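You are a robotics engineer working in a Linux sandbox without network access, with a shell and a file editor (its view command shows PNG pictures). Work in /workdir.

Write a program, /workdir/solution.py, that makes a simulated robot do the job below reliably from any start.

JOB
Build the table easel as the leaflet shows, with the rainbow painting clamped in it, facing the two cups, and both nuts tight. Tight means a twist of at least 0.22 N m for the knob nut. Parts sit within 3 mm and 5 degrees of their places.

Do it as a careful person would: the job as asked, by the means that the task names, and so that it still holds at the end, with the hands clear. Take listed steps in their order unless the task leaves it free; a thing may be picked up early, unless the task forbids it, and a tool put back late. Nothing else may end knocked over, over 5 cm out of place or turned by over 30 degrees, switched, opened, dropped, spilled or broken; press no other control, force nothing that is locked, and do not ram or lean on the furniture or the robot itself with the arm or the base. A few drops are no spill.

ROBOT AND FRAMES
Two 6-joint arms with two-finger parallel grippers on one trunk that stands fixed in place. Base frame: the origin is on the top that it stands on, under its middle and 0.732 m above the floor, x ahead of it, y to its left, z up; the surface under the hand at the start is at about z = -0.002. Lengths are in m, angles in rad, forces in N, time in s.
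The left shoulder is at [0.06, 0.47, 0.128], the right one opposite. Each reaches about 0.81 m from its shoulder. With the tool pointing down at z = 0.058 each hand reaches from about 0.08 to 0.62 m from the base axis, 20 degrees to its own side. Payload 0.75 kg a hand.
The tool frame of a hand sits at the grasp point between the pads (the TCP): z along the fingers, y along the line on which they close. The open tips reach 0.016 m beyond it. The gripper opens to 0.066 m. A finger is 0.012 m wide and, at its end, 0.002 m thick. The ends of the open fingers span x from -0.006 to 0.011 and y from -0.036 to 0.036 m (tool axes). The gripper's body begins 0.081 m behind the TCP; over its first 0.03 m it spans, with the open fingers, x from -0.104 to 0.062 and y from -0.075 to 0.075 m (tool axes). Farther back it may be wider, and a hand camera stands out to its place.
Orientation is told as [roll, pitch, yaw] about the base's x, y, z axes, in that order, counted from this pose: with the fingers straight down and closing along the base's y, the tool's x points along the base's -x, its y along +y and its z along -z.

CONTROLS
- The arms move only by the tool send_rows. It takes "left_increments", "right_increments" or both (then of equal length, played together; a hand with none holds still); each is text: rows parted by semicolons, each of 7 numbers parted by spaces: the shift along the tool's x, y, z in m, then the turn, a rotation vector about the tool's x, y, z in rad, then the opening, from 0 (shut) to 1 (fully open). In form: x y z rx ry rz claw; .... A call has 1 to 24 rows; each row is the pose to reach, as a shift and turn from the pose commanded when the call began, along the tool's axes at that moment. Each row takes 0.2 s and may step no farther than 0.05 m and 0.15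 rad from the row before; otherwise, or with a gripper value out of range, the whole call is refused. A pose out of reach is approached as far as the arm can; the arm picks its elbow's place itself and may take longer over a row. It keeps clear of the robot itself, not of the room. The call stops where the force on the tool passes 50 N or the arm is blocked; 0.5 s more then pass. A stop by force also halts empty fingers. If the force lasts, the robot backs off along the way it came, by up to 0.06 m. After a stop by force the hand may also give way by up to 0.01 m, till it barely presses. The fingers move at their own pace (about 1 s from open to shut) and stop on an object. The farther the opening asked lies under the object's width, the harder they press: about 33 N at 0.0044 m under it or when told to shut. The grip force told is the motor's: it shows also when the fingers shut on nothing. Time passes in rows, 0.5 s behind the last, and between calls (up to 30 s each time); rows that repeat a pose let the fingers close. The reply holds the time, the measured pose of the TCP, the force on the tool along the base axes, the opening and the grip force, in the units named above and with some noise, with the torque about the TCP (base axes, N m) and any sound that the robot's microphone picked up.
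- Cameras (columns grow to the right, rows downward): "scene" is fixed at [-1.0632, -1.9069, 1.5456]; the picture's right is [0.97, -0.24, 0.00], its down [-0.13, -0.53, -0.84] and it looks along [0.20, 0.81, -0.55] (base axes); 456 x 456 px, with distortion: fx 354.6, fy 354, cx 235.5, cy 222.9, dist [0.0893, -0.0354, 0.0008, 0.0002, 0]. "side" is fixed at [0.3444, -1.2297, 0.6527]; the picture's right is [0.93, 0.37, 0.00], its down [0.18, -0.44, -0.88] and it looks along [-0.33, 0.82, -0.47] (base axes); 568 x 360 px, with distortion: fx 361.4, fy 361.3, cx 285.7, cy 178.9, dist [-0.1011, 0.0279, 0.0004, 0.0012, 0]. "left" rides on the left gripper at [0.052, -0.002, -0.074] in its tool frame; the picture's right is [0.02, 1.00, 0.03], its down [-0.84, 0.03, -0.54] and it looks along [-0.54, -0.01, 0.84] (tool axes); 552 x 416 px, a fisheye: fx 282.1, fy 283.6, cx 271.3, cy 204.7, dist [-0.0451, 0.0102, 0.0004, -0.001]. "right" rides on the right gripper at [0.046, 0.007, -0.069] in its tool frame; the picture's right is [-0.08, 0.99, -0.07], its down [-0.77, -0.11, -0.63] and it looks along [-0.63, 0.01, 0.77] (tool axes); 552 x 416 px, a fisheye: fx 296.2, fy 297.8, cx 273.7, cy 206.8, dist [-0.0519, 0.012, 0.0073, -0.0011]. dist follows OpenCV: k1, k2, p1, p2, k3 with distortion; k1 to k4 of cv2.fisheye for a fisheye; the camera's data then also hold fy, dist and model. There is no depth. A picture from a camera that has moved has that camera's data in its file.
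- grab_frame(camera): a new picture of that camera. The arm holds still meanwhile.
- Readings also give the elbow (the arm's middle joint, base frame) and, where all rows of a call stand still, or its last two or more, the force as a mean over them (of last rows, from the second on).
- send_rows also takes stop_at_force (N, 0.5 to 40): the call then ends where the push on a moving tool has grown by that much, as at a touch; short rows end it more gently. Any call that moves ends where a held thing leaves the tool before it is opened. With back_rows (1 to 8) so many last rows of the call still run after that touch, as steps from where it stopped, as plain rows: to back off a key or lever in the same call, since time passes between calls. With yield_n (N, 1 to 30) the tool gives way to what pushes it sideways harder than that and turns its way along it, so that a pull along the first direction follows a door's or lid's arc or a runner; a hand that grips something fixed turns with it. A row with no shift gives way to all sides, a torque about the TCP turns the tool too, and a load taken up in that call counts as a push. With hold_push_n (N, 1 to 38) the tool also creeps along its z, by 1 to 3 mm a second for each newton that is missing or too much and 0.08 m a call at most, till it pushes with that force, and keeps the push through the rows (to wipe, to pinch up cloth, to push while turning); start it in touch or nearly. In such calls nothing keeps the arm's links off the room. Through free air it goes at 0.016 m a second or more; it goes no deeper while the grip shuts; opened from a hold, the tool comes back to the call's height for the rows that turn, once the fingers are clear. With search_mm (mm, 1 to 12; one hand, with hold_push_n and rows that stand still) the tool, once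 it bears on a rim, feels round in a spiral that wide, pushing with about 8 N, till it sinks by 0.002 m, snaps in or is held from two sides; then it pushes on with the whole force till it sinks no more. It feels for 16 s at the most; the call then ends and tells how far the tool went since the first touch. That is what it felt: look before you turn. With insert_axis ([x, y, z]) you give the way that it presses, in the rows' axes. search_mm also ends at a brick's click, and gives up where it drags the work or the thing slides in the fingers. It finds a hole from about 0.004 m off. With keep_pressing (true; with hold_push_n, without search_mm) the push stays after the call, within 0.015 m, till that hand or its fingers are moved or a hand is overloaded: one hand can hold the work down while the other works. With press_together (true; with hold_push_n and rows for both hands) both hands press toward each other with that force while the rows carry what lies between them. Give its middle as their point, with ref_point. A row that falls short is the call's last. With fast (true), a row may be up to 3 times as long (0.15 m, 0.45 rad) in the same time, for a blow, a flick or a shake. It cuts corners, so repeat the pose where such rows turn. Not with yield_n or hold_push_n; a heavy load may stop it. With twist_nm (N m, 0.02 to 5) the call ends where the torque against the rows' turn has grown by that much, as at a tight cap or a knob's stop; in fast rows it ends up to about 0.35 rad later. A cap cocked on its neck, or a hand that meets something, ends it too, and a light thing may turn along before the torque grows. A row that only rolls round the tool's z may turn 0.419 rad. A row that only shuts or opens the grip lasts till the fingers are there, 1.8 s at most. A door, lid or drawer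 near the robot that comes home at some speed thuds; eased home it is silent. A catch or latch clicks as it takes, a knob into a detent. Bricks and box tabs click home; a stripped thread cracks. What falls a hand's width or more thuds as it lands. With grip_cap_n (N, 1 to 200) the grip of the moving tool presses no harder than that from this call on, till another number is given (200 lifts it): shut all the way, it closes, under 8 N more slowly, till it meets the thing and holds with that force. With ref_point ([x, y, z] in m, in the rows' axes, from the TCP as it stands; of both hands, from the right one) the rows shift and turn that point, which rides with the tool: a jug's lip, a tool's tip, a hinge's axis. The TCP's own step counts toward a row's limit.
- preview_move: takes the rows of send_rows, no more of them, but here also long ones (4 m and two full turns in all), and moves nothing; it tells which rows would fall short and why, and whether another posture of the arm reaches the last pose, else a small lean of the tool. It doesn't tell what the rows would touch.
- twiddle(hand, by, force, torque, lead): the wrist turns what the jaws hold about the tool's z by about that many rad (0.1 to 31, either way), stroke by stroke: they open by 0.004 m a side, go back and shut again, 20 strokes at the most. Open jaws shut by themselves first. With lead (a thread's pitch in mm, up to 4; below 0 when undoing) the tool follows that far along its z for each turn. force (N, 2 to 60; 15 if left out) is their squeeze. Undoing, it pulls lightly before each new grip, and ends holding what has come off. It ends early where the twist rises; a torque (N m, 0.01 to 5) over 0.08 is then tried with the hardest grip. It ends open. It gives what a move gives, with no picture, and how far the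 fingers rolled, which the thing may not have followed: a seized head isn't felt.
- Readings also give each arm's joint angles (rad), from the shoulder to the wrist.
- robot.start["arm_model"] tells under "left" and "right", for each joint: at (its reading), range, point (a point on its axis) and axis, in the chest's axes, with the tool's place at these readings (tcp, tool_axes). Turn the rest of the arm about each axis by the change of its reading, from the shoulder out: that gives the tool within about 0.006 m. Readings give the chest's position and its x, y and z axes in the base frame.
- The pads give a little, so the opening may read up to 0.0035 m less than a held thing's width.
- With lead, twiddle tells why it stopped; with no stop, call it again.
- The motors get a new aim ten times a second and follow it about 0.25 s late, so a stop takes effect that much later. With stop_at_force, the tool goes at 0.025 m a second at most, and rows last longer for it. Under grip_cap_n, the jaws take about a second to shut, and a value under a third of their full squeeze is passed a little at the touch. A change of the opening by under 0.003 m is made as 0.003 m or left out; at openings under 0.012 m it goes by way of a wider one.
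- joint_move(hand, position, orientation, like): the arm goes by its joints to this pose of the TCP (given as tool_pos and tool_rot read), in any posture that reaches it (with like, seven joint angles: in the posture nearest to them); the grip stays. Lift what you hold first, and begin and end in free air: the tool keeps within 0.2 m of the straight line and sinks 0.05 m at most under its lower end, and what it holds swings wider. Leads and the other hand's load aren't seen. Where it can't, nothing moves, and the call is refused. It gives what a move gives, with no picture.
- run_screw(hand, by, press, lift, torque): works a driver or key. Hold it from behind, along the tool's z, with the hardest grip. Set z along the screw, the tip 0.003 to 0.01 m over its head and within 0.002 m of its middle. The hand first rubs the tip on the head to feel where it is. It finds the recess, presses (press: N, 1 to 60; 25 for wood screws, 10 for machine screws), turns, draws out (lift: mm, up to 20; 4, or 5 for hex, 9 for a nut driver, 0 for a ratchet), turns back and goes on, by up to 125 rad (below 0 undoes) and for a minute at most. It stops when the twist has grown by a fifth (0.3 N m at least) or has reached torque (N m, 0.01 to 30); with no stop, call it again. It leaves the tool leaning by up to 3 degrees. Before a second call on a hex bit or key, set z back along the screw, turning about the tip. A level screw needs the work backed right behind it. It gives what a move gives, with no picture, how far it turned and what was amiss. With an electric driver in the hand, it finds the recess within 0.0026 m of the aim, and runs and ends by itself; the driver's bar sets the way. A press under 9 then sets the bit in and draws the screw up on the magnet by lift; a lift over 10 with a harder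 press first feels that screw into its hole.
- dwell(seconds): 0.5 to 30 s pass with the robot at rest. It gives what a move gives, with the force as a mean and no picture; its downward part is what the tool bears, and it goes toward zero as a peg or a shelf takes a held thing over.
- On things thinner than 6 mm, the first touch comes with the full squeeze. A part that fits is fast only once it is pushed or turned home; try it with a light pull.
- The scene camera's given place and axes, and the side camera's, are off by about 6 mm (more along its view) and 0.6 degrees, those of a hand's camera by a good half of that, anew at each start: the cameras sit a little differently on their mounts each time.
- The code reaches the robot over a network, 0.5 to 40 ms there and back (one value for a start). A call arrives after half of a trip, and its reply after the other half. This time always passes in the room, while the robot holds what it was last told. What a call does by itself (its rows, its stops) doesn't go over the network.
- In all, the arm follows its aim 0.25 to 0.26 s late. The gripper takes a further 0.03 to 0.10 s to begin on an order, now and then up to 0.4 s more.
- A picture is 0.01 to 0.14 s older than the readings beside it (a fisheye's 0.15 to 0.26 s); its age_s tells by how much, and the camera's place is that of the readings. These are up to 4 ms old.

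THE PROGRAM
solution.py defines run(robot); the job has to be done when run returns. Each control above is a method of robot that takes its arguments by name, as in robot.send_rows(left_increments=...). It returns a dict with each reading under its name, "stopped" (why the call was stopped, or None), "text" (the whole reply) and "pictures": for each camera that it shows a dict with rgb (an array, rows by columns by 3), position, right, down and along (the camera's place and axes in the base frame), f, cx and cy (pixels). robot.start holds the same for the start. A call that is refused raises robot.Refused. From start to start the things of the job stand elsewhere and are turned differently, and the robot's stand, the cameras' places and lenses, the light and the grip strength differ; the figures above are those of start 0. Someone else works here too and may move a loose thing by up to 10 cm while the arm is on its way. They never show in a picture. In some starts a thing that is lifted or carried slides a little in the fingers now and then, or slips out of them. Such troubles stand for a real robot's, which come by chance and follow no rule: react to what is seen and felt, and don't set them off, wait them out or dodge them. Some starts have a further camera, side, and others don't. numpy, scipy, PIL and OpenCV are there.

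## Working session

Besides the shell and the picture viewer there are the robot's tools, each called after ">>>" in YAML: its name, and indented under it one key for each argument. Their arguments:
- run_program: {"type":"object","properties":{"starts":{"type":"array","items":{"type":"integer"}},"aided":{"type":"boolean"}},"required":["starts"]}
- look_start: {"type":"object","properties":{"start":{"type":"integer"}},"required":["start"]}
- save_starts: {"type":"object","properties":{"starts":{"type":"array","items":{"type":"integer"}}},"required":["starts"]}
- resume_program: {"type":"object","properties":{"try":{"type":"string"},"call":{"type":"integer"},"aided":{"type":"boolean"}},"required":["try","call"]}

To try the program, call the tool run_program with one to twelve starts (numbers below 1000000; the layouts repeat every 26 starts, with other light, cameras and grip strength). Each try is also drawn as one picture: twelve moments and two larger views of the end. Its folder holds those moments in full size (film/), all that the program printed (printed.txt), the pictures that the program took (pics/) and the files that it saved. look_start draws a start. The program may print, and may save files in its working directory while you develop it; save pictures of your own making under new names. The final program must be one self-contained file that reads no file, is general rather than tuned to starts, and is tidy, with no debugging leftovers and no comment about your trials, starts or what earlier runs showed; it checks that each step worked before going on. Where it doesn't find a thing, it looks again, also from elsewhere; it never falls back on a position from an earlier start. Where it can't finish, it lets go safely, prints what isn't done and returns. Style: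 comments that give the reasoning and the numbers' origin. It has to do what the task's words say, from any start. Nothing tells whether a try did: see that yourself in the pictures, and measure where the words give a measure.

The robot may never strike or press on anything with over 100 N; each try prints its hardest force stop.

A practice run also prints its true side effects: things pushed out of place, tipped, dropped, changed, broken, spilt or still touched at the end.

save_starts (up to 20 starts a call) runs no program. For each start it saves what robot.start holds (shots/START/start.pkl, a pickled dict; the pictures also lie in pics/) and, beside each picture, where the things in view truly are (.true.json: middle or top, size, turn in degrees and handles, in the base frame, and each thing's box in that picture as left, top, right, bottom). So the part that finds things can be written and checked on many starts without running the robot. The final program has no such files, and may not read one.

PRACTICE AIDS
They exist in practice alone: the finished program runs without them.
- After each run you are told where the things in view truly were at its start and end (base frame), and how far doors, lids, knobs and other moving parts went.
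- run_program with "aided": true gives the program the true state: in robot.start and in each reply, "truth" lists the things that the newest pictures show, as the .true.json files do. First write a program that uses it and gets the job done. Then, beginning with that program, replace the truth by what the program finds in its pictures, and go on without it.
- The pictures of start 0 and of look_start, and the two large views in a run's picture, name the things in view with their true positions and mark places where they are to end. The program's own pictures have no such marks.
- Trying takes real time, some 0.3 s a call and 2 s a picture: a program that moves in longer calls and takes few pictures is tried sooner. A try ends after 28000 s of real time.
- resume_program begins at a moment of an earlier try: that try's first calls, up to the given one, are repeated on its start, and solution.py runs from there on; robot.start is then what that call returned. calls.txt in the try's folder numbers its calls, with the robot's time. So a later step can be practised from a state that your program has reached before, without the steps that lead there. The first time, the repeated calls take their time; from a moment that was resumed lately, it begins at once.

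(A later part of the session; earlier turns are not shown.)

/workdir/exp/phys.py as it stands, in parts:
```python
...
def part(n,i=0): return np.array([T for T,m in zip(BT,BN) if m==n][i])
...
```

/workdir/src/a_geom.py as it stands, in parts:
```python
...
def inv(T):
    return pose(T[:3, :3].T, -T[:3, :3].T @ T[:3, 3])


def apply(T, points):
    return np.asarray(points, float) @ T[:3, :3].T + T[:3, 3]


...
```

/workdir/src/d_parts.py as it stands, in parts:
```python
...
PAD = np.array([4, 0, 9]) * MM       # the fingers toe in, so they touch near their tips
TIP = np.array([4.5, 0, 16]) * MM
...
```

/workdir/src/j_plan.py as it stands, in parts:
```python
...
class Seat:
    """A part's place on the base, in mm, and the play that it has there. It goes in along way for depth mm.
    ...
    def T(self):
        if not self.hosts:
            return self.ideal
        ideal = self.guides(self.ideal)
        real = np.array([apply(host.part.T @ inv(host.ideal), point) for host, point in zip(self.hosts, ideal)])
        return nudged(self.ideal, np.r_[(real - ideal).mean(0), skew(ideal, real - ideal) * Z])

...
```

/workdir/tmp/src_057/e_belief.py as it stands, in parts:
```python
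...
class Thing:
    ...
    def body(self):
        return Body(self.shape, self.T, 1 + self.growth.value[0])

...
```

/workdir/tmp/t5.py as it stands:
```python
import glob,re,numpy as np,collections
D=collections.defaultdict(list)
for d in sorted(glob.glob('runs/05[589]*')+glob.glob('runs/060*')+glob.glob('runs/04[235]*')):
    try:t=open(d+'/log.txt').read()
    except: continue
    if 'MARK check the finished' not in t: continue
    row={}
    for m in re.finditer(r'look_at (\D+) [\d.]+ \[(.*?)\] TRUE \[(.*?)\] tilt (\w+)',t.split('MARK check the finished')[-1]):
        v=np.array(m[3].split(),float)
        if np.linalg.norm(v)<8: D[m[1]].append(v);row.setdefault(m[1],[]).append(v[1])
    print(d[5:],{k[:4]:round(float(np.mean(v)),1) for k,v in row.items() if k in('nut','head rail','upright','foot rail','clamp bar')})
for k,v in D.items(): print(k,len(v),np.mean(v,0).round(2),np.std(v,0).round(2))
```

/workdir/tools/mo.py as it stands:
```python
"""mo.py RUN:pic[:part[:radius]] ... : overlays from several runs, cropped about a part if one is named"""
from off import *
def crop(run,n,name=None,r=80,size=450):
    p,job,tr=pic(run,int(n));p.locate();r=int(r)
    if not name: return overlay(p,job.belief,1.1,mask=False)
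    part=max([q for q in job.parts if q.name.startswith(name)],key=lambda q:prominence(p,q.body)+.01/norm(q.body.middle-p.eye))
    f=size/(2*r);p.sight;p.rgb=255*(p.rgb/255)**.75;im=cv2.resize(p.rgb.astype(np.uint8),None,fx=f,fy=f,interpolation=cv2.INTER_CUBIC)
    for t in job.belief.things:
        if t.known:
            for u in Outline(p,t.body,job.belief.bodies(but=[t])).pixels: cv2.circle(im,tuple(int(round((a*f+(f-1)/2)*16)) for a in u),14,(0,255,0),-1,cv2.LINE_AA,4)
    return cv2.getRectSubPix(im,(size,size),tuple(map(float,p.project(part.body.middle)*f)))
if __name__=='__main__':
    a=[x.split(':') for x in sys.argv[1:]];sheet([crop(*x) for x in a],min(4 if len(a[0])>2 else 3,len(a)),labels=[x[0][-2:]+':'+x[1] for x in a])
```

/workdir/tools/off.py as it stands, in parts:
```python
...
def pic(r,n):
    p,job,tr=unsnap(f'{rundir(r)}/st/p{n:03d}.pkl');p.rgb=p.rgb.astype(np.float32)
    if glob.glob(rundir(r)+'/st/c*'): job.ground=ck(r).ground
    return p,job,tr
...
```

```bash
cd /workdir
cat src/c_solids.py src/e_belief.py
```

```text
# ----------------------------------------------------------------------------
# Shapes: convex solids less convex holes
# ----------------------------------------------------------------------------

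NOTHING, WOOD, BROWN, RED, BLACK, STEEL, YELLOW, BLUE, PALE, MIRROR, GLARE = range(11)


class Solid:
    """The convex hull of corners given in mm."""

    def __init__(self, corners, stuff=NOTHING):
        self.corners = np.array(corners, float) * MM
        self.planes = np.unique(ConvexHull(self.corners).equations.round(7) + 0.0, axis=0)
        self.low, self.high = self.corners.min(0), self.corners.max(0)
        self.stuff = stuff

    def distance(self, points):
        """Below zero inside; outside, a lower bound of the true distance."""
        beyond = np.linalg.norm(points - np.clip(points, self.low, self.high), axis=-1)
        planar = (points @ self.planes[:, :3].T + self.planes[:, 3]).max(-1)
        return np.where(beyond > 0, np.maximum(beyond, planar), planar)

    def edges(self):
        """Both ends and both face normals of each edge."""
        on = abs(self.corners @ self.planes[:, :3].T + self.planes[:, 3]) < 1e-6
        for i, j in zip(*np.nonzero(np.triu(on.T.astype(int) @ on == 2, 1))):
            yield *self.corners[on[:, i] & on[:, j]], self.planes[[i, j], :3]


def box(x, y, z, stuff=NOTHING):
    """Each side is a range, or a half width about zero."""
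    return Solid(list(itertools.product(*[(-s, s) if np.isscalar(s) else s for s in (x, y, z)])), stuff)


def rod(centre, rings, stuff=NOTHING, axis=2, sides=20):
    """A turned shape: rings of (place along the axis, radius) about centre."""
    a = np.arange(sides) * 2 * math.pi / sides
    grow = 2 / (1 + math.cos(math.pi / sides))      # the polygon straddles the circle
    points = np.vstack([np.c_[grow * r * np.cos(a), grow * r * np.sin(a), 0 * a + h] for h, r in rings])
    return Solid(np.roll(points, axis + 1, 1) + centre, stuff)


class Shape:
    def __init__(self, solids, holes=(), step=2 * MM):
        self.solids, self.holes = list(solids), list(holes)
        self.corners = np.vstack([s.corners for s in solids])
        self.low, self.high = self.corners.min(0), self.corners.max(0)
        self.middle, self.radius = (self.low + self.high) / 2, norm(self.high - self.low) / 2
        self.stuffs = np.array([s.stuff for s in solids])
        self._sample_edges(step)
        rim = np.vstack([self.corners, self.points])
        self.sparse = rim[np.unique((rim // (10 * MM)), axis=0, return_index=True)[1]]

    def distance(self, points):
        """Distance to the solids, holes ignored."""
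        return np.min([s.distance(points) for s in self.solids], 0)

    def holds(self, points):
        inside = self.distance(points) < 0
        for hole in self.holes:
            inside &= hole.distance(points) > 0
        return inside

    def _sample_edges(self, step):
        """Points on the convex edges: where just one of the four quarters round an edge is filled."""
        points, along, faces = [], [], []
        for solid in self.solids + self.holes:
            for a, b, normals in solid.edges():
                n = max(1, round(norm(b - a) / step))
                points.append(a + np.outer((np.arange(n) + 0.5) / n, b - a))
                along.append(np.tile(unit(b - a), (n, 1)))
                faces.append(np.tile(normals, (n, 1, 1)))
        points, along, faces = np.vstack(points), np.vstack(along), np.vstack(faces)
        signs = np.array([[1, 1], [1, -1], [-1, 1], [-1, -1]])
        ways = np.linalg.pinv(faces)
        filled = np.array([self.holds(points + 0.05 * MM * unit(ways @ s)) for s in signs])
        keep = filled.sum(0) == 1
        self.points, self.along = points[keep], along[keep]
        self.faces = (-faces * signs[filled.argmax(0)][:, :, None])[keep]

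    def cast(self, origin, rays):
        """First hit of each ray: distance, stuff, face normal, and whether it is a hole's wall."""
        def span(solid):
            speed = rays @ solid.planes[:, :3].T
            at = -(solid.planes[:, :3] @ origin + solid.planes[:, 3]) / np.where(speed == 0, 1e-12, speed)
            enter, leave = np.where(speed < 0, at, -np.inf), np.where(speed < 0, np.inf, at)
            return enter.max(1), leave.min(1), solid.planes[enter.argmax(1), :3], -solid.planes[leave.argmin(1), :3]

        n = len(rays)
        depth, stuff, normal, sunk = np.full(n, np.inf), np.zeros(n, int), np.zeros((n, 3)), np.zeros(n, bool)
        holes = [span(hole) for hole in self.holes]
        for solid in self.solids:
            enter, leave, face, _ = span(solid)
            wall = np.zeros(n, bool)
            for first, last, _, inner in holes:
                through = (first - 1e-5 < enter) & (enter < last) & (first < last)
                enter, face[through] = np.where(through, last, enter), inner[through]
                wall |= through
            hit = (enter < leave - 1e-5) & (enter > 0) & (enter < depth)
            depth[hit], stuff[hit], normal[hit], sunk[hit] = enter[hit], solid.stuff, face[hit], wall[hit]
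        return depth, stuff, normal, sunk


class Body:
    """A shape at a pose and size."""

    def __init__(self, shape, T, size=1.0):
        self.shape, self.T, self.size = shape, T, size

    def world(self, points):
        return apply(self.T, np.asarray(points) * self.size)

    def local(self, points):
        return (points - self.T[:3, 3]) @ self.T[:3, :3] / self.size

    @property
    def middle(self):
        return self.world(self.shape.middle)

    def distance(self, points):
        return self.shape.distance(self.local(points)) * self.size


def cast(bodies, origin, rays):
    """Shape.cast over several bodies; also tells which body was hit (-1: none)."""
    n = len(rays)
    depth, stuff, normal = np.full(n, np.inf), np.zeros(n, int), np.zeros((n, 3))
    sunk, which = np.zeros(n, bool), np.full(n, -1)
    for i, body in enumerate(bodies):
        start, ways = body.local(origin), rays @ body.T[:3, :3] + 1e-12
        a, b = (body.shape.low - start) / ways, (body.shape.high - start) / ways
        near = np.flatnonzero(np.maximum(np.minimum(a, b).max(1), 0) <= np.maximum(a, b).min(1))
        if len(near):
            d, s, f, w = body.shape.cast(start, ways[near])
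            first = d * body.size < depth[near]
            k = near[first]
            depth[k], stuff[k], sunk[k], which[k] = d[first] * body.size, s[first], w[first], i
            normal[k] = f[first] @ body.T[:3, :3].T
    return depth, stuff, normal, sunk, which


# ----------------------------------------------------------------------------
# What is known: one Kalman filter over the arms' errors, the kit's size and all poses.
# Its frame is the base frame, levelled and lowered so that z = 0 is the table's top.
# ----------------------------------------------------------------------------

class Belief:
    def __init__(self):
        self.cov, self.members = np.zeros((0, 0)), []
        self.stand = Numbers(self, [0, 0, 6 * MM, 0.002, 0.002, 0])     # "up to about 1 cm higher or lower"
        self.growth = Numbers(self, [0.045])                            # sizes differ "by some percent"
        self.things, self.fixed = [], []

    @property
    def size(self):
        return 1 + self.growth.value[0]

    def enrol(self, member, n):
        member.index = len(self.cov) + np.arange(n)
        self.cov = np.pad(self.cov, (0, n))
        self.members.append(member)

    def loosen(self, member, cov, keep=1.0):
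        """Add doubt about a member; with keep = 0 all that was known of it goes first."""
        self.cov[:, member.index] *= keep
        self.cov[member.index] *= np.reshape(keep, (-1, 1))
        self.cov[np.ix_(member.index, member.index)] += cov

    def row(self, *terms):
        """A Jacobian over the whole state from (member, block) pairs."""
        J = np.zeros((len(terms[0][1]), len(self.cov)))
        for member, block in terms:
            J[:, member.index] += block
        return J

    def learn(self, A, information, pull):
        """Kalman update by a measurement of A x, given in information form."""
        across = self.cov @ A.T
        gain = across @ np.linalg.inv(np.eye(len(A)) + information @ A @ across)
        self.cov = self.cov - gain @ information @ across.T
        self.cov = (self.cov + self.cov.T) / 2
        step = gain @ pull
        for member in self.members:
            member.correct(step[member.index])

    def save(self):
        return self.cov.copy(), [dict(vars(member)) for member in self.members]

    def restore(self, saved):
        self.cov = saved[0].copy()
        for member, state in zip(self.members, saved[1]):
            vars(member).update(state)

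    def bodies(self, but=()):
        return self.fixed + [thing.body for thing in self.things if thing.known and thing not in but]


class Numbers:
    def __init__(self, belief, sigma):
        self.sigma, self.value = np.array(sigma, float), np.zeros(len(sigma))
        belief.enrol(self, len(sigma))
        belief.loosen(self, np.diag(self.sigma ** 2))

    def correct(self, step):
        self.value = self.value + step

    @property
    def T(self):
        return small(self.value)


def small(step):
    return pose(rot(step[3:6]), step[:3])


class Thing:
    """A rigid thing. Its pose is kept against its parent: the table (None), a hand or a seat."""

    def __init__(self, belief, name, shape, growth=None):
        self.belief, self.name, self.shape = belief, name, shape
        self.growth = growth or belief.growth
        self.parent, self.value, self.known = None, np.eye(4), False
        belief.enrol(self, 6)
        belief.things.append(self)

    def correct(self, step):
        self.value = self.value @ small(step)

    @property
    def T(self):
        return self.value if self.parent is None else self.parent.T @ self.value

    @property
    def body(self):
        return Body(self.shape, self.T, 1 + self.growth.value[0])

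    def jacobian(self):
        J = self.belief.row((self, twists(self.T)))
        return J if self.parent is None else J + self.parent.jacobian()

    def put(self, T, cov, parent=None):
        """Start afresh at this pose; cov is in the thing's own axes."""
        self.parent, self.known = parent, True
        self.value = T if parent is None else inv(parent.T) @ T
        self.belief.loosen(self, cov, keep=0)

    def relabel(self, same):
        """Count the thing's axes anew, after a turn that leaves it the same."""
        cov, J = self.belief.cov, twists(inv(same))
        cov[self.index] = J @ cov[self.index]
        cov[:, self.index] = cov[:, self.index] @ J.T
        self.value = self.value @ same

    def level(self, T=None):
        """A frame at the thing's middle with the table's axes, told in the thing's own."""
        return pose((self.T if T is None else T)[:3, :3].T, self.shape.middle)

    def may_have_moved(self, mm, degrees):
        """A loose thing slides on the table, a held one between the pads; a fitted one may shift any way."""
        if self.parent is None:
            doubt = spread((mm, mm, 0), (0, 0, degrees), self.level())
        elif isinstance(self.parent, ArmModel):
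            doubt = spread((mm, 0, mm), (degrees / 6, degrees, degrees / 10), inv(self.value) @ shift(*PAD))
        else:
            doubt = spread(mm / 2, degrees / 2, self.level())
        self.belief.loosen(self, doubt)


class ArmModel:
    """Where an arm truly is, given what its motors read."""

    def __init__(self, belief, start, side):
        self.belief, self.side = belief, side
        self.kin = Kinematics(start["arm_model"][side], np.array(start["chest position"]))
        # Most of the "2 to 6 degrees" is a steady offset of each joint, largest at the wrist.
        self.offset = Numbers(belief, [0.025, 0.02, 0.02, 0.06, 0.04, 0.07])
        self.sag = Numbers(belief, [0, 0.02, 0.03, 0.03, 0.03, 0])       # rad per m of lever under gravity
        self.foot = Numbers(belief, [1.5 * MM] * 3 + [0.004, 0.004, 0])
        self.bracket = Numbers(belief, [3 * MM] * 3 + [0.004] * 3)
        self.drift = Numbers(belief, [0.001] * 3 + [0.002] * 3)          # the rest; it changes with posture
        self.tick = Numbers(belief, [0.0006] * 6)                        # readings come in steps of 0.0015 rad
        self.q = self.drift.q = self.kin.from_reading(start[side + "_joint angles"])
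        self.width = start[side + "_width"]
        camera = start["pictures"][side]
        axes = Rotation.from_matrix(np.column_stack([camera["right"], camera["down"], camera["along"]]))
        read = pose(from_rpy(start[side + "_tool_rot"]), start[side + "_tool_pos"])
        self.told_mount = inv(read) @ pose(axes.as_matrix(), camera["position"])

    @property
    def mount(self):
        return self.told_mount @ self.bracket.T

    @property
    def root(self):
        shoulder = shift(*self.kin.shoulder)
        return self.belief.stand.T @ shoulder @ self.foot.T @ inv(shoulder)

    def levers(self, q):
        """Each joint's lever to a weight in the hand."""
        J = self.kin.joint_twists(q)
        return -J[2] - np.cross(J[3:].T, apply(self.kin.forward(q), -0.1 * Z))[:, 2]

    def error(self, q):
        return self.offset.value + self.sag.value * self.levers(q) + self.drift.value + self.tick.value

    def true_pose(self, q):
        return self.root @ self.kin.forward(q + self.error(q))

    @property
    def T(self):
        return self.true_pose(self.q)

    @property
    def posture(self):
        return self.q + self.error(self.q)

    def postures(self, T):
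        """True joint angles for true poses, and their margin to the limits."""
        return self.kin.solve(inv(self.root) @ T, self.offset.value)

    def jacobian(self, q=None):
        q = self.q if q is None else q
        J = self.kin.joint_twists(q + self.error(q))
        return self.belief.row((self.belief.stand, np.eye(6)), (self.foot, twists(shift(*self.kin.shoulder))),
                               (self.offset, J), (self.sag, J * self.levers(q)), (self.drift, J), (self.tick, J))

    def assume(self, q):
        """Forget as much of the passing errors as going to this reading changes."""
        for numbers, keep in ((self.tick, 1.0 * (abs(q - self.drift.q) < 5e-4)),
                              (self.drift, math.exp(-norm(q - self.drift.q) / 0.7))):
            numbers.value = numbers.value * keep
            self.belief.loosen(numbers, np.diag((1 - keep ** 2) * numbers.sigma ** 2), keep)
        self.drift.q = q

    def hand_balls(self, width):
        finger = FINGER_BALLS + [0, width / 2, 0, 0]
        camera = np.r_[apply(self.mount, -0.009 * Z), 0.013]
        return np.vstack([finger, finger * [1, -1, 1, 1], HAND_BALLS, camera])

    def balls(self, postures, width):
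        """The whole arm as balls: centres for each true posture, and radii."""
        T, elbow, wrist, _ = self.kin.chain(np.atleast_2d(postures))
        hand = self.hand_balls(width)
        along = np.linspace(0, 0.9, 8)[:, None]
        centres = [hand[:, :3] @ T[:, :3, :3].transpose(0, 2, 1) + T[:, None, :3, 3]]
        centres += [elbow[:, None] + along * (end - elbow)[:, None] for end in (wrist, self.kin.shoulder)]
        return apply(self.root, np.concatenate(centres, 1)), np.r_[hand[:, 3], [0.038] * 8, [0.06] * 8]
```

>>> run_program:
  starts: [163,172,174,175,177,178,179]
  aided: true

```text
start 163: the program ran to its end; ended at 3165 s after 2310 calls; force stops 0; side effects: none; picture: runs/061_start163/film.png
truly, at the start (base frame, m): easel base middle [0.382, 0.087, 0.013], turned -103.0 degrees; upright middle [0.4, 0.36, 0.022], turned 171.0 degrees; upright middle [0.454, 0.375, 0.021], turned 88.0 degrees; ledge peg middle [0.238, 0.432, 0.011], turned -175.0 degrees; ledge peg middle [0.214, 0.346, 0.011], turned 6.0 degrees; foot rail middle [0.296, -0.198, 0.003], turned 40.0 degrees; ledge middle [0.077, -0.284, 0.011], turned 157.0 degrees; rainbow painting middle [0.619, 0.255, 0.043], turned -89.0 degrees; clamp bar middle [0.2, -0.111, 0.002], turned 88.0 degrees; head rail middle [0.535, -0.294, 0.001], turned -7.0 degrees; steel cup middle [0.363, -0.374, 0.01], turned 75.0 degrees; steel cup middle [0.489, -0.45, 0.01], turned -3.0 degrees; knob nut middle [0.143, 0.222, 0.002], turned -169.0 degrees; knob nut middle [0.144, 0.177, 0.002], turned -112.0 degrees; clamp rest middle [0.426, -0.183, 0.002], turned -114.0 degrees; leaflet middle [0.631, -0.043, 0.119], turned -97.0 degrees
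truly, at the end (base frame, m): easel base middle [0.239, 0.008, 0.013], turned -90.0 degrees; upright middle [0.256, -0.049, 0.119], turned -90.0 degrees; upright middle [0.257, 0.066, 0.119], turned -90.0 degrees; ledge peg middle [0.258, 0.078, 0.066], turned 1.0 degrees; ledge peg middle [0.257, -0.061, 0.066], turned 179.0 degrees; foot rail middle [0.258, 0.008, 0.037], turned -91.0 degrees; ledge middle [0.245, 0.008, 0.087], turned -90.0 degrees; rainbow painting middle [0.238, 0.009, 0.133], turned -90.0 degrees; clamp bar middle [0.244, 0.008, 0.182], turned -90.0 degrees; head rail middle [0.257, 0.009, 0.216], turned 89.0 degrees; steel cup middle [0.185, -0.028, 0.015], turned -159.0 degrees; steel cup middle [0.186, 0.046, 0.015], turned -152.0 degrees; knob nut middle [0.255, -0.05, 0.228], turned -83.0 degrees; top block middle [0.189, -0.545, 0.006], turned -41.0 degrees; top roller middle [0.329, -0.685, 0.019], turned -151.0 degrees; drive roller middle [0.283, -0.722, 0.017], turned 29.0 degrees
Setback (fit the foot rail): the right arm was stopped: out of reach.
Setback (fit the cups): as it is held now, the cup can't be put in.
Setback (fit the cups): something is in the right hand's way.
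Setback (fit the cups): as it is held now, the cup can't be put in.
[] 2310

start 172: the program ran to its end; ended at 3665 s after 1761 calls; force stops 0; side effects: none; picture: runs/061_start172/film.png
truly, at the start (base frame, m): easel base middle [0.388, 0.031, 0.018], turned -84.0 degrees; upright middle [0.305, 0.35, 0.026], turned -178.0 degrees; upright middle [0.37, 0.324, 0.024], turned -77.0 degrees; ledge peg middle [0.147, 0.282, 0.016], turned -176.0 degrees; ledge peg middle [0.153, 0.195, 0.016], turned 4.0 degrees; foot rail middle [0.301, -0.196, 0.008], turned 61.0 degrees; ledge middle [0.143, -0.086, 0.016], turned -95.0 degrees; rainbow painting middle [0.475, 0.331, 0.059], turned -83.0 degrees; clamp bar middle [0.42, -0.172, 0.013], turned -89.0 degrees; head rail middle [0.527, -0.436, 0.006], turned 41.0 degrees; steel cup middle [0.363, -0.431, 0.015], turned 124.0 degrees; steel cup middle [0.121, -0.279, 0.015], turned 172.0 degrees; knob nut middle [0.114, 0.044, 0.007], turned -12.0 degrees; knob nut middle [0.193, 0.039, 0.007], turned 58.0 degrees; clamp rest middle [0.449, -0.158, 0.006], turned -84.0 degrees; peg board middle [0.154, 0.194, 0.005], turned -86.0 degrees
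truly, at the end (base frame, m): easel base middle [0.265, -0.02, 0.018], turned -74.0 degrees; upright middle [0.267, 0.044, 0.132], turned -74.0 degrees; upright middle [0.301, -0.074, 0.132], turned -74.0 degrees; ledge peg middle [0.305, -0.087, 0.075], turned -172.0 degrees; foot rail middle [0.285, -0.015, 0.044], turned 106.0 degrees; ledge middle [0.272, -0.019, 0.098], turned -74.0 degrees; rainbow painting middle [0.264, -0.019, 0.147], turned -74.0 degrees; clamp bar middle [0.271, -0.019, 0.2], turned -74.0 degrees; head rail middle [0.283, -0.015, 0.237], turned -74.0 degrees; steel cup middle [0.363, -0.431, 0.015], turned 124.0 degrees; steel cup middle [0.121, -0.279, 0.015], turned 172.0 degrees; knob nut middle [0.114, 0.044, 0.007], turned -12.0 degrees; knob nut middle [0.053, 0.184, 0.007], turned 90.0 degrees; spacer block middle [0.272, -0.666, 0.015], turned -87.0 degrees; top block middle [0.288, -0.572, 0.009], turned -139.0 degrees; brass saddle middle [0.257, -0.802, 0.015], turned -106.0 degrees
Setback (fit the foot rail): the right arm was stopped: out of reach.
Setback (fit the foot rail): the foot rail slipped out of the right hand.
Setback (fit the foot rail): the right arm was stopped: out of reach.
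Setback (fit the foot rail): the right arm was stopped: out of reach.
Setback (fit the painting): the painting slipped out of the left hand.
Setback (fit the painting): the left arm was stopped: out of reach.
Setback (fit the head rail): the head rail slipped out of the right hand.
Setback (fit the head rail): a head rail is nowhere to be seen.
Setback (fit the head rail): a head rail is nowhere to be seen.
Setback (fit the head rail): a head rail is nowhere to be seen.
Setback (fit the head rail): a head rail is nowhere to be seen.
Setback (fit the head rail): no hand has a way to handle the head rail.
Setback (fit the head rail): a head rail is nowhere to be seen.
Setback (fit the head rail): a head rail is nowhere to be seen.
['fit the head rail'] 1761

start 174: the program ran to its end; ended at 3080 s after 2061 calls; force stops 0; side effects: ea stand was pushed out of place; picture: runs/061_start174/film.png
truly, at the start (base frame, m): easel base middle [0.344, 0.115, 0.016], turned -86.0 degrees; upright middle [0.351, 0.384, 0.024], turned -63.0 degrees; upright middle [0.4, 0.358, 0.024], turned 163.0 degrees; ledge peg middle [0.249, 0.513, 0.014], turned 180.0 degrees; ledge peg middle [0.248, 0.432, 0.014], turned 0.0 degrees; foot rail middle [0.558, -0.219, 0.006], turned -32.0 degrees; ledge middle [0.189, -0.307, 0.014], turned -11.0 degrees; rainbow painting middle [0.444, 0.368, 0.028], turned -101.0 degrees; clamp bar middle [0.38, -0.136, 0.011], turned -74.0 degrees; head rail middle [0.285, -0.093, 0.004], turned -100.0 degrees; steel cup middle [0.135, -0.064, 0.013], turned -163.0 degrees; steel cup middle [0.146, -0.171, 0.013], turned -155.0 degrees; knob nut middle [0.193, 0.312, 0.005], turned -69.0 degrees; knob nut middle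 [0.133, 0.155, 0.005], turned 102.0 degrees; top roller middle [0.364, -0.553, 0.02], turned 156.0 degrees; drive roller middle [0.307, -0.539, 0.021], turned 155.0 degrees
truly, at the end (base frame, m): easel base middle [0.245, 0.009, 0.016], turned -90.0 degrees; upright middle [0.265, -0.051, 0.125], turned -89.0 degrees; upright middle [0.264, 0.068, 0.125], turned -90.0 degrees; ledge peg middle [0.265, 0.08, 0.07], turned 9.0 degrees; ledge peg middle [0.266, -0.063, 0.07], turned 2.0 degrees; foot rail middle [0.265, 0.009, 0.04], turned 90.0 degrees; ledge middle [0.252, 0.009, 0.093], turned -90.0 degrees; rainbow painting middle [0.246, 0.009, 0.139], turned -90.0 degrees; clamp bar middle [0.252, 0.009, 0.19], turned -90.0 degrees; head rail middle [0.265, 0.008, 0.225], turned 90.0 degrees; steel cup middle [0.191, -0.03, 0.018], turned 86.0 degrees; steel cup middle [0.19, 0.046, 0.018], turned -106.0 degrees; knob nut middle [0.264, 0.068, 0.237], turned 135.0 degrees; knob nut middle [0.265, -0.051, 0.237], turned 12.0 degrees; drive roller middle [0.307, -0.539, 0.021], turned 155.0 degrees; top roller middle [0.364, -0.553, 0.02], turned 156.0 degrees
Setback (fit the uprights): the upright is no longer where it was.
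Setback (fit the uprights): the fingers didn't close on the upright.
Setback (fit the pegs): the fingers didn't close on the peg.
Setback (fit the pegs): as it is held now, the peg can't be put in.
Setback (fit the pegs): the peg has turned in the fingers.
[] 2061

start 175: the program ran to its end; ended at 3750 s after 2092 calls; force stops 0; side effects: none; picture: runs/061_start175/film.png
truly, at the start (base frame, m): easel base middle [0.381, 0.011, 0.012], turned -87.0 degrees; upright middle [0.324, 0.348, 0.018], turned 176.0 degrees; upright middle [0.371, 0.339, 0.018], turned 175.0 degrees; ledge peg middle [0.357, -0.285, 0.009], turned -162.0 degrees; ledge peg middle [0.333, -0.21, 0.009], turned 17.0 degrees; foot rail middle [0.102, -0.276, 0.001], turned 0.0 degrees; ledge middle [0.196, 0.279, 0.01], turned 97.0 degrees; rainbow painting middle [0.473, 0.231, 0.055], turned 91.0 degrees; clamp bar middle [0.425, -0.254, 0.007], turned -74.0 degrees; head rail middle [0.462, -0.393, -0.001], turned 15.0 degrees; steel cup middle [0.277, -0.384, 0.009], turned -174.0 degrees; steel cup middle [0.201, -0.014, 0.009], turned -97.0 degrees; knob nut middle [0.21, 0.111, 0.0], turned 88.0 degrees; knob nut middle [0.153, 0.078, 0.0], turned -140.0 degrees; peg board middle [0.333, -0.209, -0.002], turned 108.0 degrees; clamp rest middle [0.445, -0.247, -0.001], turned -85.0 degrees
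truly, at the end (base frame, m): easel base middle [0.245, -0.008, 0.012], turned -90.0 degrees; upright middle [0.265, 0.057, 0.132], turned -90.0 degrees; upright middle [0.266, -0.073, 0.132], turned -90.0 degrees; ledge peg middle [0.267, -0.086, 0.072], turned 0.0 degrees; ledge peg middle [0.266, 0.07, 0.072], turned -165.0 degrees; foot rail middle [0.267, -0.008, 0.039], turned 90.0 degrees; ledge middle [0.252, -0.008, 0.097], turned -90.0 degrees; rainbow painting middle [0.244, -0.008, 0.148], turned -90.0 degrees; clamp bar middle [0.25, -0.008, 0.203], turned -90.0 degrees; head rail middle [0.264, -0.008, 0.242], turned -90.0 degrees; steel cup middle [0.185, -0.05, 0.015], turned 5.0 degrees; steel cup middle [0.185, 0.032, 0.015], turned -123.0 degrees; knob nut middle [0.264, -0.074, 0.255], turned -66.0 degrees; knob nut middle [0.263, 0.057, 0.255], turned 14.0 degrees; corner block middle [0.361, 0.678, 0.01], turned -117.0 degrees; drive roller middle [0.398, -0.666, 0.016], turned 144.0 degrees
Setback (fit the cups): the cup slipped out of the right hand.
Setback (fit the cups): the cup slipped out of the right hand.
Setback (fit the cups): a cup is nowhere to be seen.
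[] 2092

start 177: the program ran to its end; ended at 444 s after 328 calls; force stops 0; side effects: ea foot is still touched; picture: runs/061_start177/film.png
truly, at the start (base frame, m): easel base middle [0.324, 0.024, 0.012], turned 11.0 degrees; upright middle [0.29, 0.336, 0.019], turned 144.0 degrees; upright middle [0.327, 0.356, 0.019], turned -119.0 degrees; ledge peg middle [0.153, 0.356, 0.01], turned -175.0 degrees; ledge peg middle [0.161, 0.275, 0.01], turned 6.0 degrees; foot rail middle [0.231, -0.386, 0.002], turned 167.0 degrees; ledge middle [0.291, -0.214, 0.01], turned -83.0 degrees; rainbow painting middle [0.416, 0.294, 0.053], turned 115.0 degrees; clamp bar middle [0.389, -0.195, 0.008], turned -82.0 degrees; head rail middle [0.406, -0.402, 0.0], turned -51.0 degrees; steel cup middle [0.17, -0.216, 0.009], turned -31.0 degrees; steel cup middle [0.264, -0.508, 0.009], turned -2.0 degrees; knob nut middle [0.178, -0.116, 0.001], turned -170.0 degrees; knob nut middle [0.158, 0.107, 0.001], turned 94.0 degrees; clamp rest middle [0.391, -0.191, 0.0], turned -85.0 degrees; leaflet middle [0.576, -0.036, 0.126], turned -82.0 degrees
truly, at the end (base frame, m): easel base middle [0.234, 0.009, 0.012], turned 88.0 degrees; upright middle [0.211, -0.053, 0.128], turned -92.0 degrees; upright middle [0.216, 0.072, 0.128], turned -92.0 degrees; ledge peg middle [0.153, 0.356, 0.01], turned -175.0 degrees; ledge peg middle [0.161, 0.275, 0.01], turned 6.0 degrees; foot rail middle [0.239, -0.364, 0.049], turned -54.0 degrees; ledge middle [0.291, -0.214, 0.01], turned -83.0 degrees; rainbow painting middle [0.416, 0.294, 0.053], turned 115.0 degrees; clamp bar middle [0.389, -0.195, 0.008], turned -82.0 degrees; head rail middle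 [0.406, -0.402, 0.0], turned -51.0 degrees; steel cup middle [0.17, -0.216, 0.009], turned -31.0 degrees; steel cup middle [0.264, -0.508, 0.009], turned -2.0 degrees; knob nut middle [0.053, 0.189, 0.001], turned 19.0 degrees; clamp rest middle [0.391, -0.191, 0.0], turned -85.0 degrees; top block middle [0.338, -0.62, 0.004], turned -33.0 degrees; corner block middle [0.259, 0.696, 0.01], turned -111.0 degrees
Setback (fit the foot rail): the foot rail has turned in the fingers.
Setback (fit the foot rail): no hand has a way to handle the foot rail.
Setback (fit the foot rail): no hand has a way to handle the foot rail.
Setback (fit the foot rail): no hand has a way to handle the foot rail.
Setback (fit the foot rail): no hand has a way to handle the foot rail.
Setback (fit the foot rail): no hand has a way to handle the foot rail.
Setback (fit the foot rail): no hand has a way to handle the foot rail.
Setback (fit the foot rail): no hand has a way to handle the foot rail.
['fit the foot rail'] 328

start 178: the program ran to its end; ended at 2688 s after 1548 calls; force stops 0; side effects: none; picture: runs/061_start178/film.png
truly, at the start (base frame, m): easel base middle [0.362, 0.02, 0.012], turned -89.0 degrees; upright middle [0.32, 0.302, 0.02], turned -18.0 degrees; upright middle [0.368, 0.311, 0.02], turned 37.0 degrees; ledge peg middle [0.232, 0.4, 0.01], turned -175.0 degrees; ledge peg middle [0.237, 0.295, 0.01], turned 174.0 degrees; foot rail middle [0.571, -0.422, 0.002], turned 62.0 degrees; ledge middle [0.365, -0.233, 0.01], turned -83.0 degrees; rainbow painting middle [0.54, 0.3, 0.055], turned 81.0 degrees; clamp bar middle [0.44, -0.238, 0.007], turned -85.0 degrees; head rail middle [0.14, -0.124, 0.0], turned -176.0 degrees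; steel cup middle [0.271, -0.442, 0.009], turned -51.0 degrees; steel cup middle [0.137, -0.333, 0.009], turned 120.0 degrees; knob nut middle [0.18, -0.023, 0.001], turned 46.0 degrees; knob nut middle [0.182, 0.308, 0.001], turned 163.0 degrees; clamp rest middle [0.458, -0.217, -0.001], turned -85.0 degrees; upright board middle [0.348, 0.302, 0.002], turned -93.0 degrees
truly, at the end (base frame, m): easel base middle [0.243, 0.016, 0.012], turned -89.0 degrees; upright middle [0.263, 0.081, 0.131], turned -89.0 degrees; upright middle [0.265, -0.048, 0.131], turned -89.0 degrees; ledge peg middle [0.263, 0.094, 0.072], turned 2.0 degrees; ledge peg middle [0.266, -0.061, 0.072], turned -180.0 degrees; foot rail middle [0.265, 0.016, 0.039], turned -89.0 degrees; ledge middle [0.251, 0.016, 0.096], turned -89.0 degrees; rainbow painting middle [0.243, 0.017, 0.146], turned -89.0 degrees; clamp bar middle [0.249, 0.016, 0.201], turned -89.0 degrees; head rail middle [0.263, 0.016, 0.24], turned -90.0 degrees; steel cup middle [0.186, -0.026, 0.015], turned 69.0 degrees; steel cup middle [0.184, 0.057, 0.015], turned 118.0 degrees; knob nut middle [0.263, -0.048, 0.253], turned 165.0 degrees; knob nut middle [0.261, 0.081, 0.253], turned -138.0 degrees; top block middle [0.307, -0.605, 0.004], turned -58.0 degrees; spacer block middle [0.262, -0.683, 0.009], turned -117.0 degrees
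Setback (fit the cups): as it is held now, the cup can't be put in.
[] 1548

start 179: the program ran to its end; ended at 2827 s after 1776 calls; force stops 0; side effects: none; picture: runs/061_start179/film.png
truly, at the start (base frame, m): easel base middle [0.392, 0.029, 0.015], turned -86.0 degrees; upright middle [0.301, 0.293, 0.021], turned -94.0 degrees; upright middle [0.364, 0.297, 0.021], turned -94.0 degrees; ledge peg middle [0.123, 0.321, 0.013], turned -175.0 degrees; ledge peg middle [0.131, 0.242, 0.013], turned -175.0 degrees; foot rail middle [0.158, -0.144, 0.005], turned -70.0 degrees; ledge middle [0.341, -0.209, 0.013], turned -83.0 degrees; rainbow painting middle [0.503, 0.274, 0.055], turned -114.0 degrees; clamp bar middle [0.458, -0.173, 0.011], turned -90.0 degrees; head rail middle [0.298, -0.485, 0.003], turned -145.0 degrees; steel cup middle [0.321, -0.335, 0.012], turned -75.0 degrees; steel cup middle [0.558, -0.432, 0.012], turned -6.0 degrees; knob nut middle [0.227, 0.101, 0.004], turned -20.0 degrees; knob nut middle [0.221, -0.018, 0.004], turned 107.0 degrees; upright board middle [0.331, 0.313, 0.005], turned -94.0 degrees; clamp rest middle [0.465, -0.193, 0.003], turned -93.0 degrees
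truly, at the end (base frame, m): easel base middle [0.252, 0.005, 0.015], turned -86.0 degrees; upright middle [0.267, 0.068, 0.128], turned -86.0 degrees; upright middle [0.276, -0.055, 0.128], turned -86.0 degrees; ledge peg middle [0.267, 0.081, 0.071], turned 10.0 degrees; ledge peg middle [0.278, -0.067, 0.071], turned -179.0 degrees; foot rail middle [0.272, 0.007, 0.04], turned -86.0 degrees; ledge middle [0.259, 0.006, 0.095], turned -86.0 degrees; rainbow painting middle [0.252, 0.005, 0.143], turned -86.0 degrees; clamp bar middle [0.258, 0.006, 0.196], turned -86.0 degrees; head rail middle [0.27, 0.007, 0.232], turned 94.0 degrees; steel cup middle [0.199, -0.038, 0.018], turned 140.0 degrees; steel cup middle [0.192, 0.04, 0.018], turned -30.0 degrees; knob nut middle [0.266, 0.069, 0.245], turned -84.0 degrees; knob nut middle [0.275, -0.055, 0.245], turned 122.0 degrees; top block middle [0.299, -0.651, 0.006], turned -71.0 degrees; drive roller middle [0.406, -0.655, 0.019], turned 172.0 degrees
Setback (fit the cups): as it is held now, the cup can't be put in.
Setback (fit the cups): the cup has turned in the fingers.
[] 1776
```

```bash
cd /workdir
tools/py tmp/t5.py >/dev/null; sed -i "s/for d in sorted(.*):/for d in sorted(glob.glob('runs\/06[1-9]*')):/" tmp/t5.py; tools/py tmp/t5.py | head -5; grep -n TROUBLE runs/061_start17[24789]/log.txt runs/061_start163/log.txt | sed 's/runs.061_start//;s/.log.txt:[0-9]*:1|/ /;s/TROUBLE//' | cut -c1-50 | awk '!s[$1 $3 $4 $5 $6 $7]++ || /reach|cup/'; tools/lq 061_start177 280 330 | cut -c1-170 | head -24
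```

```text
061_start163 {'nut': -2.9, 'head': -1.4, 'clam': -2.4, 'foot': -0.4, 'upri': -1.9}
061_start174 {'nut': -0.4, 'head': 0.1, 'clam': -0.6, 'foot': 0.1, 'upri': -0.4}
061_start175 {'nut': -3.4, 'head': -2.9, 'clam': -3.4, 'foot': 0.1, 'upri': -1.4}
061_start178 {'nut': -2.8, 'head': -1.7, 'clam': -2.3, 'foot': 0.3, 'upri': -0.8}
061_start179 {'nut': -2.2, 'head': -2.7, 'clam': -1.9, 'foot': -0.7, 'upri': -1.2}
172  274  the right arm was stopped: out of reach
172  298  the foot rail slipped out of the right h
172  317  the right arm was stopped: out of reach
172  335  the right arm was stopped: out of reach
172  753  the painting slipped out of the left han
172  884  the left arm was stopped: out of reach
172 1166  the head rail slipped out of the right h
172 1263  a head rail is nowhere to be seen
172 1586  no hand has a way to handle the head rai
174  252  the upright is no longer where it was
174  274  the fingers didn't close on the upright
174  685  as it is held now, the peg can't be put 
174  689  the peg has turned in the fingers
177  321  the foot rail has turned in the fingers
177  322  no hand has a way to handle the foot rai
178 1342  as it is held now, the cup can't be put 
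179 1546  as it is held now, the cup can't be put 
179 1550  the cup has turned in the fingers
163  286  the right arm was stopped: out of reach
163 2047  as it is held now, the cup can't be put 
163 2053  something is in the right hand's way
163 2088  as it is held now, the cup can't be put 
 307 fetch foot rail direct inf by table 6.85 here 0.47 finish 0.51
 307 take right foot rail [0. 0. 2.81] [ 0.26 -0. -0.97] [ 0.97 -0. 0.26]
 316 gone [ 0.3 0.54 -0.06 -2.59 -1.05 2.96] width 31.0
 321 TROUBLE the foot rail has turned in the fingers
 322 TROUBLE no hand has a way to handle the foot rail
 323 TROUBLE no hand has a way to handle the foot rail
 324 TROUBLE no hand has a way to handle the foot rail
 325 TROUBLE no hand has a way to handle the foot rail
 326 TROUBLE no hand has a way to handle the foot rail
 327 TROUBLE no hand has a way to handle the foot rail
 328 TROUBLE no hand has a way to handle the foot rail
```

```bash
cd /workdir && tools/lg 061_start177 316 323 2 | grep -v glide | grep -i "PIC\|foot\|TROU" | cut -c1-140; echo; tools/lg 061_start178 1325 1343 2 | grep -i "PIC\|cup\|TROU\|miss\|gone" | cut -c1-150; echo;  tools/lg 061_start163 270 287 1 | cut -c1-250
```

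```text
 318 PIC 54 right
 318   fit foot rail 0.7 209 0.86 0.7
 321 PIC 55 right
 321   fit foot rail 0.7 215 0.05 0.9
 321   fit foot rail 5 190 0.15 1.8
 321   fit foot rail 8 184 0.63 6.2
 321 TROUBLE the foot rail has turned in the fingers
 322 TROUBLE no hand has a way to handle the foot rail
 323 TROUBLE no hand has a way to handle the foot rail

1328 fetch cup direct 1.1251308578915715 by table 4.5374225753374935 here 0.29251765104155836 finish 0.28811325834962254
1328 take right cup [ 0.  0. 22.] [-0.25 -0.43 -0.87] [-0.43 -0.75  0.5 ]
1331 PIC 202 right
1331   fit cup 0.1 93 0.85 1.5
1331   fit cup 0.1 130 0.89 1.8
1332 PIC 203 right
1332   fit cup 0.1 94 0.86 1.4
1332   fit cup 0.1 129 0.9 1.5
1337 gone [ 1.14 -0.24 -0.19  0.11  3.04 -1.13] width 35.9
1339 PIC 204 right
1339   fit cup 0.1 91 0.79 1.8
1339   fit cup 3 88 0.76 1.0
1339   fit cup 0.7 92 0.73 2.4
1339   fit cup 5 93 0.8 1.9
1339   fit cup 8 94 0.79 1.1
1342 PIC 205 right
1342   fit cup 0.7 91 0.79 1.6
1342   fit cup 5 92 0.78 1.2
1342   fit cup 8 92 0.86 1.0
1342 insert miss 9.7 31.5 doubt 4.39
1342 TROUBLE as it is held now, the cup can't be put in

 271 short [ 0.81  3.21 15.12]
 278 PIC 54 left
 278 look_at upright 0.93 [0.33 0.11 0.36] TRUE [ 0.3 -0.4 -0.4] tilt 0
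 278 MARK fit the foot rail real 444 cpu 113 clock 475.8 rss 625
 278 MARK foot rail real 444 cpu 113 clock 475.8 rss 625
 282 PIC 55 right
 282 fetch foot rail direct 3.628691271557814 by table 6.720630162237405 here 0.6416358860515714 finish 0.6114768640980611
 282 take right foot rail [66.    0.    3.69] [-0.71  0.   -0.71] [-0.71  0.    0.71]
 285 PIC 56 right
 286 SAID send_rows ['right hand out of reach, approached as far as the arm can: row 2 (row 2: joint 5 at its end (1 is at the shoulder); short by 0.008 m and 0.017 rad)'] None
 286 TROUBLE the right arm was stopped: out of reach
 286 MARK fit the foot rail real 460 cpu 116 clock 492.7 rss 625
```

```bash
cd /workdir && tools/py tools/mo.py 061_start177:54 061_start177:55 061_start177:57 061_start178:204 061_start178:205 061_start172:$(tools/lg 061_start172 1166 1200 | grep PIC | head -1 | awk '{print $3}'); grep -h -B3 "SAID.*out of reach" runs/061_start172/log.txt | cut -c1-250; grep -h "SAID.*out of reach" runs/05[589]*/log.txt | sed 's/.*(row/(row/' | cut -c1-100
```

```text
2| 272   fit clamp bar 0.1 172 0.92 1.6
2| 272   fit nut 0.1 23 0.81 1.0
2| 272   fit foot rail 0.1 222 0.94 1.7
1| 274 SAID send_rows ["right hand out of reach, approached as far as the arm can: row 5 (row 5: the arm would meet the robot's body; short by 0.008 m and 0.017 rad)"] None
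--
1| 316 PIC 75 right
2| 316   fit clamp bar 0.1 179 0.9 1.1
2| 316   fit foot rail 0.1 211 0.95 1.8
1| 317 SAID send_rows ["right hand out of reach, approached as far as the arm can: row 5 (row 5: the arm would meet the robot's body; short by 0.004 m and 0.0 rad)"] None
--
1| 333 PIC 81 right
2| 333   fit clamp bar 0.1 179 0.9 1.5
2| 333   fit foot rail 0.1 214 0.94 1.8
1| 335 SAID send_rows ["right hand out of reach, approached as far as the arm can: row 6 (row 6: the arm would meet the robot's body; short by 0.006 m and 0.0 rad)"] None
--
2| 883   fit upright 0.1 84 0.9 0.8
2| 883   fit painting 0.7 118 0.96 2.6
1| 883 insert miss 5.2 4.3 doubt 1.04
1| 884 SAID send_rows ['left hand out of reach, approached as far as the arm can: row 2 (row 2: joint 6 at its end (1 is at the shoulder); short by 0.005 m and 0.035 rad)'] None
(row 9: the arm would meet the robot's body; short by 0.004 m and 0.105 rad)"] None
(row 2: the arm would meet the robot's body; short by 0.004 m and 0.0 rad)"] None
(row 2: the arm would meet the robot's body; short by 0.006 m and 0.0 rad)"] None
(row 7: the arm would meet the robot's body; short by 0.003 m and 0.0 rad)"] None
(row 3: joint 5 at its end (1 is at the shoulder); short by 0.019 m and 0.087 rad)', 'hardest press 
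(row 3: the arm would meet the robot's body; short by 0.004 m and 0.087 rad)", 'hardest press of bas
(row 13: the arm would meet the robot's body; short by 0.013 m and 0.105 rad)"] None
(row 15: the arm would meet the robot's body; short by 0.01 m and 0.122 rad)"] None
(row 1: the arm would meet the robot's body; short by 0.004 m and 0.0 rad)"] None
(row 4: the arm would meet the robot's body; short by 0.004 m and 0.122 rad)"] NoneTraceback (most recent call last):
  File "/workdir/tools/mo.py", line 13, in <module>
    a=[x.split(':') for x in sys.argv[1:]];sheet([crop(*x) for x in a],min(4 if len(a[0])>2 else 3,len(a)),labels=[x[0][-2:]+':'+x[1] for x in a])
                                                  ~~~~^^^^
  File "/workdir/tools/mo.py", line 4, in crop
    p,job,tr=pic(run,int(n));p.locate();r=int(r)
             ~~~^^^^^^^^^^^^
  File "/workdir/tools/off.py", line 16, in pic
    p,job,tr=unsnap(f'{rundir(r)}/st/p{n:03d}.pkl');p.rgb=p.rgb.astype(np.float32)
             ~~~~~~^^^^^^^^^^^^^^^^^^^^^^^^^^^^^^^^
  File "/workdir/tools/off.py", line 13, in unsnap
    return U(open(path,'rb')).load()
             ~~~~^^^^^^^^^^^
FileNotFoundError: [Errno 2] No such file or directory: '/workdir/runs/061_start177/st/p057.pkl'
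```

View /workdir/tmp/a.png

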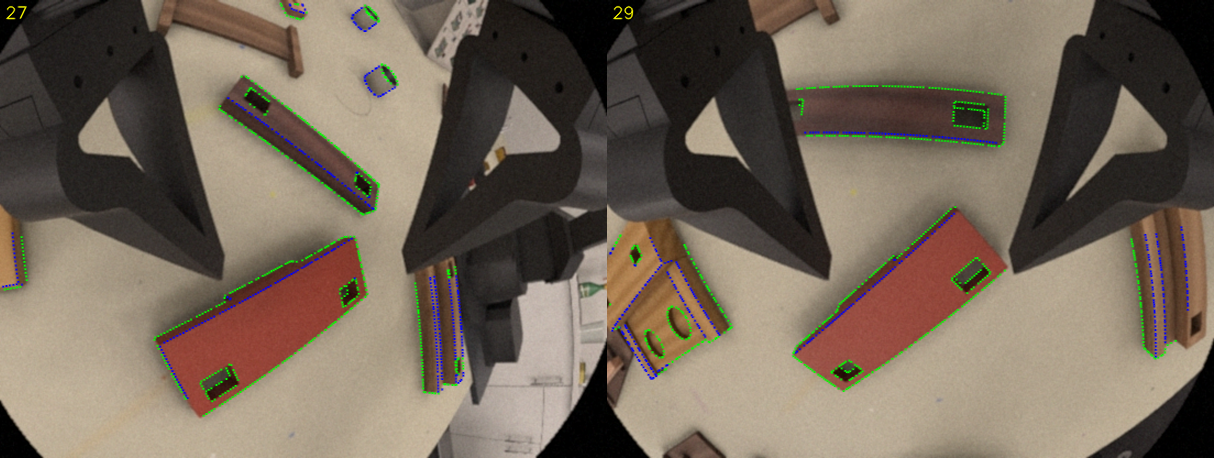

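```bash
cd /workdir && tools/py tools/mo.py 061_start177:54:foot:200 061_start177:55:foot:200 061_start178:204:cup:130 061_start178:205:cup:130; cat > tmp/t4.py <<'E'
from off import *
for r,ns in (('061_start177',(54,55)),('061_start178',(204,205))):
  for n in ns:
    p,job,tr=pic(r,n);arm=p.arm;part=arm.load
    print(n,'pad in part',apply(inv(part.value),np.array([PAD,TIP])).ravel()*1e3,'tool z',inv(part.value)[:3,2],'est',part.body.middle*1e3,np.degrees(np.arccos(part.T[2,2])).round(),[(t['centre'],t.get('tilt')) for t in tr if part.name in t['name']], job.belief.stand.value[2].round(4))
E
tools/py tmp/t4.py
```

```text
54 pad in part [ 0.45  0.03  2.84  2.73 -0.05 -3.79] tool z [ 0.26 -0.01 -0.97] est [ 240.73 -385.65   53.94] 1.0 [([0.23, -0.386, 0.048], 0)] 0.0064
55 pad in part [-4.97 -0.48  2.09 -3.43 -0.7  -4.75] tool z [ 0.15 -0.04 -0.99] est [ 250.5  -364.33   56.29] 8.0 [([0.239, -0.365, 0.049], 7)] 0.0064
204 pad in part [-0.83 -0.8  21.28  0.86  1.72 14.96] tool z [ 0.21  0.3  -0.93] est [ 135.5  -330.01   62.75] 8.0 [([0.271, -0.442, 0.009], 0), ([0.139, -0.333, 0.055], 0)] 0.0062
205 pad in part [ 0.8   1.81 21.02  3.29  6.   15.98] tool z [ 0.33  0.55 -0.77] est [177.3   63.95  65.54] 19.0 [([0.271, -0.442, 0.009], 0), ([0.181, 0.058, 0.057], 9)] 0.0063
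```

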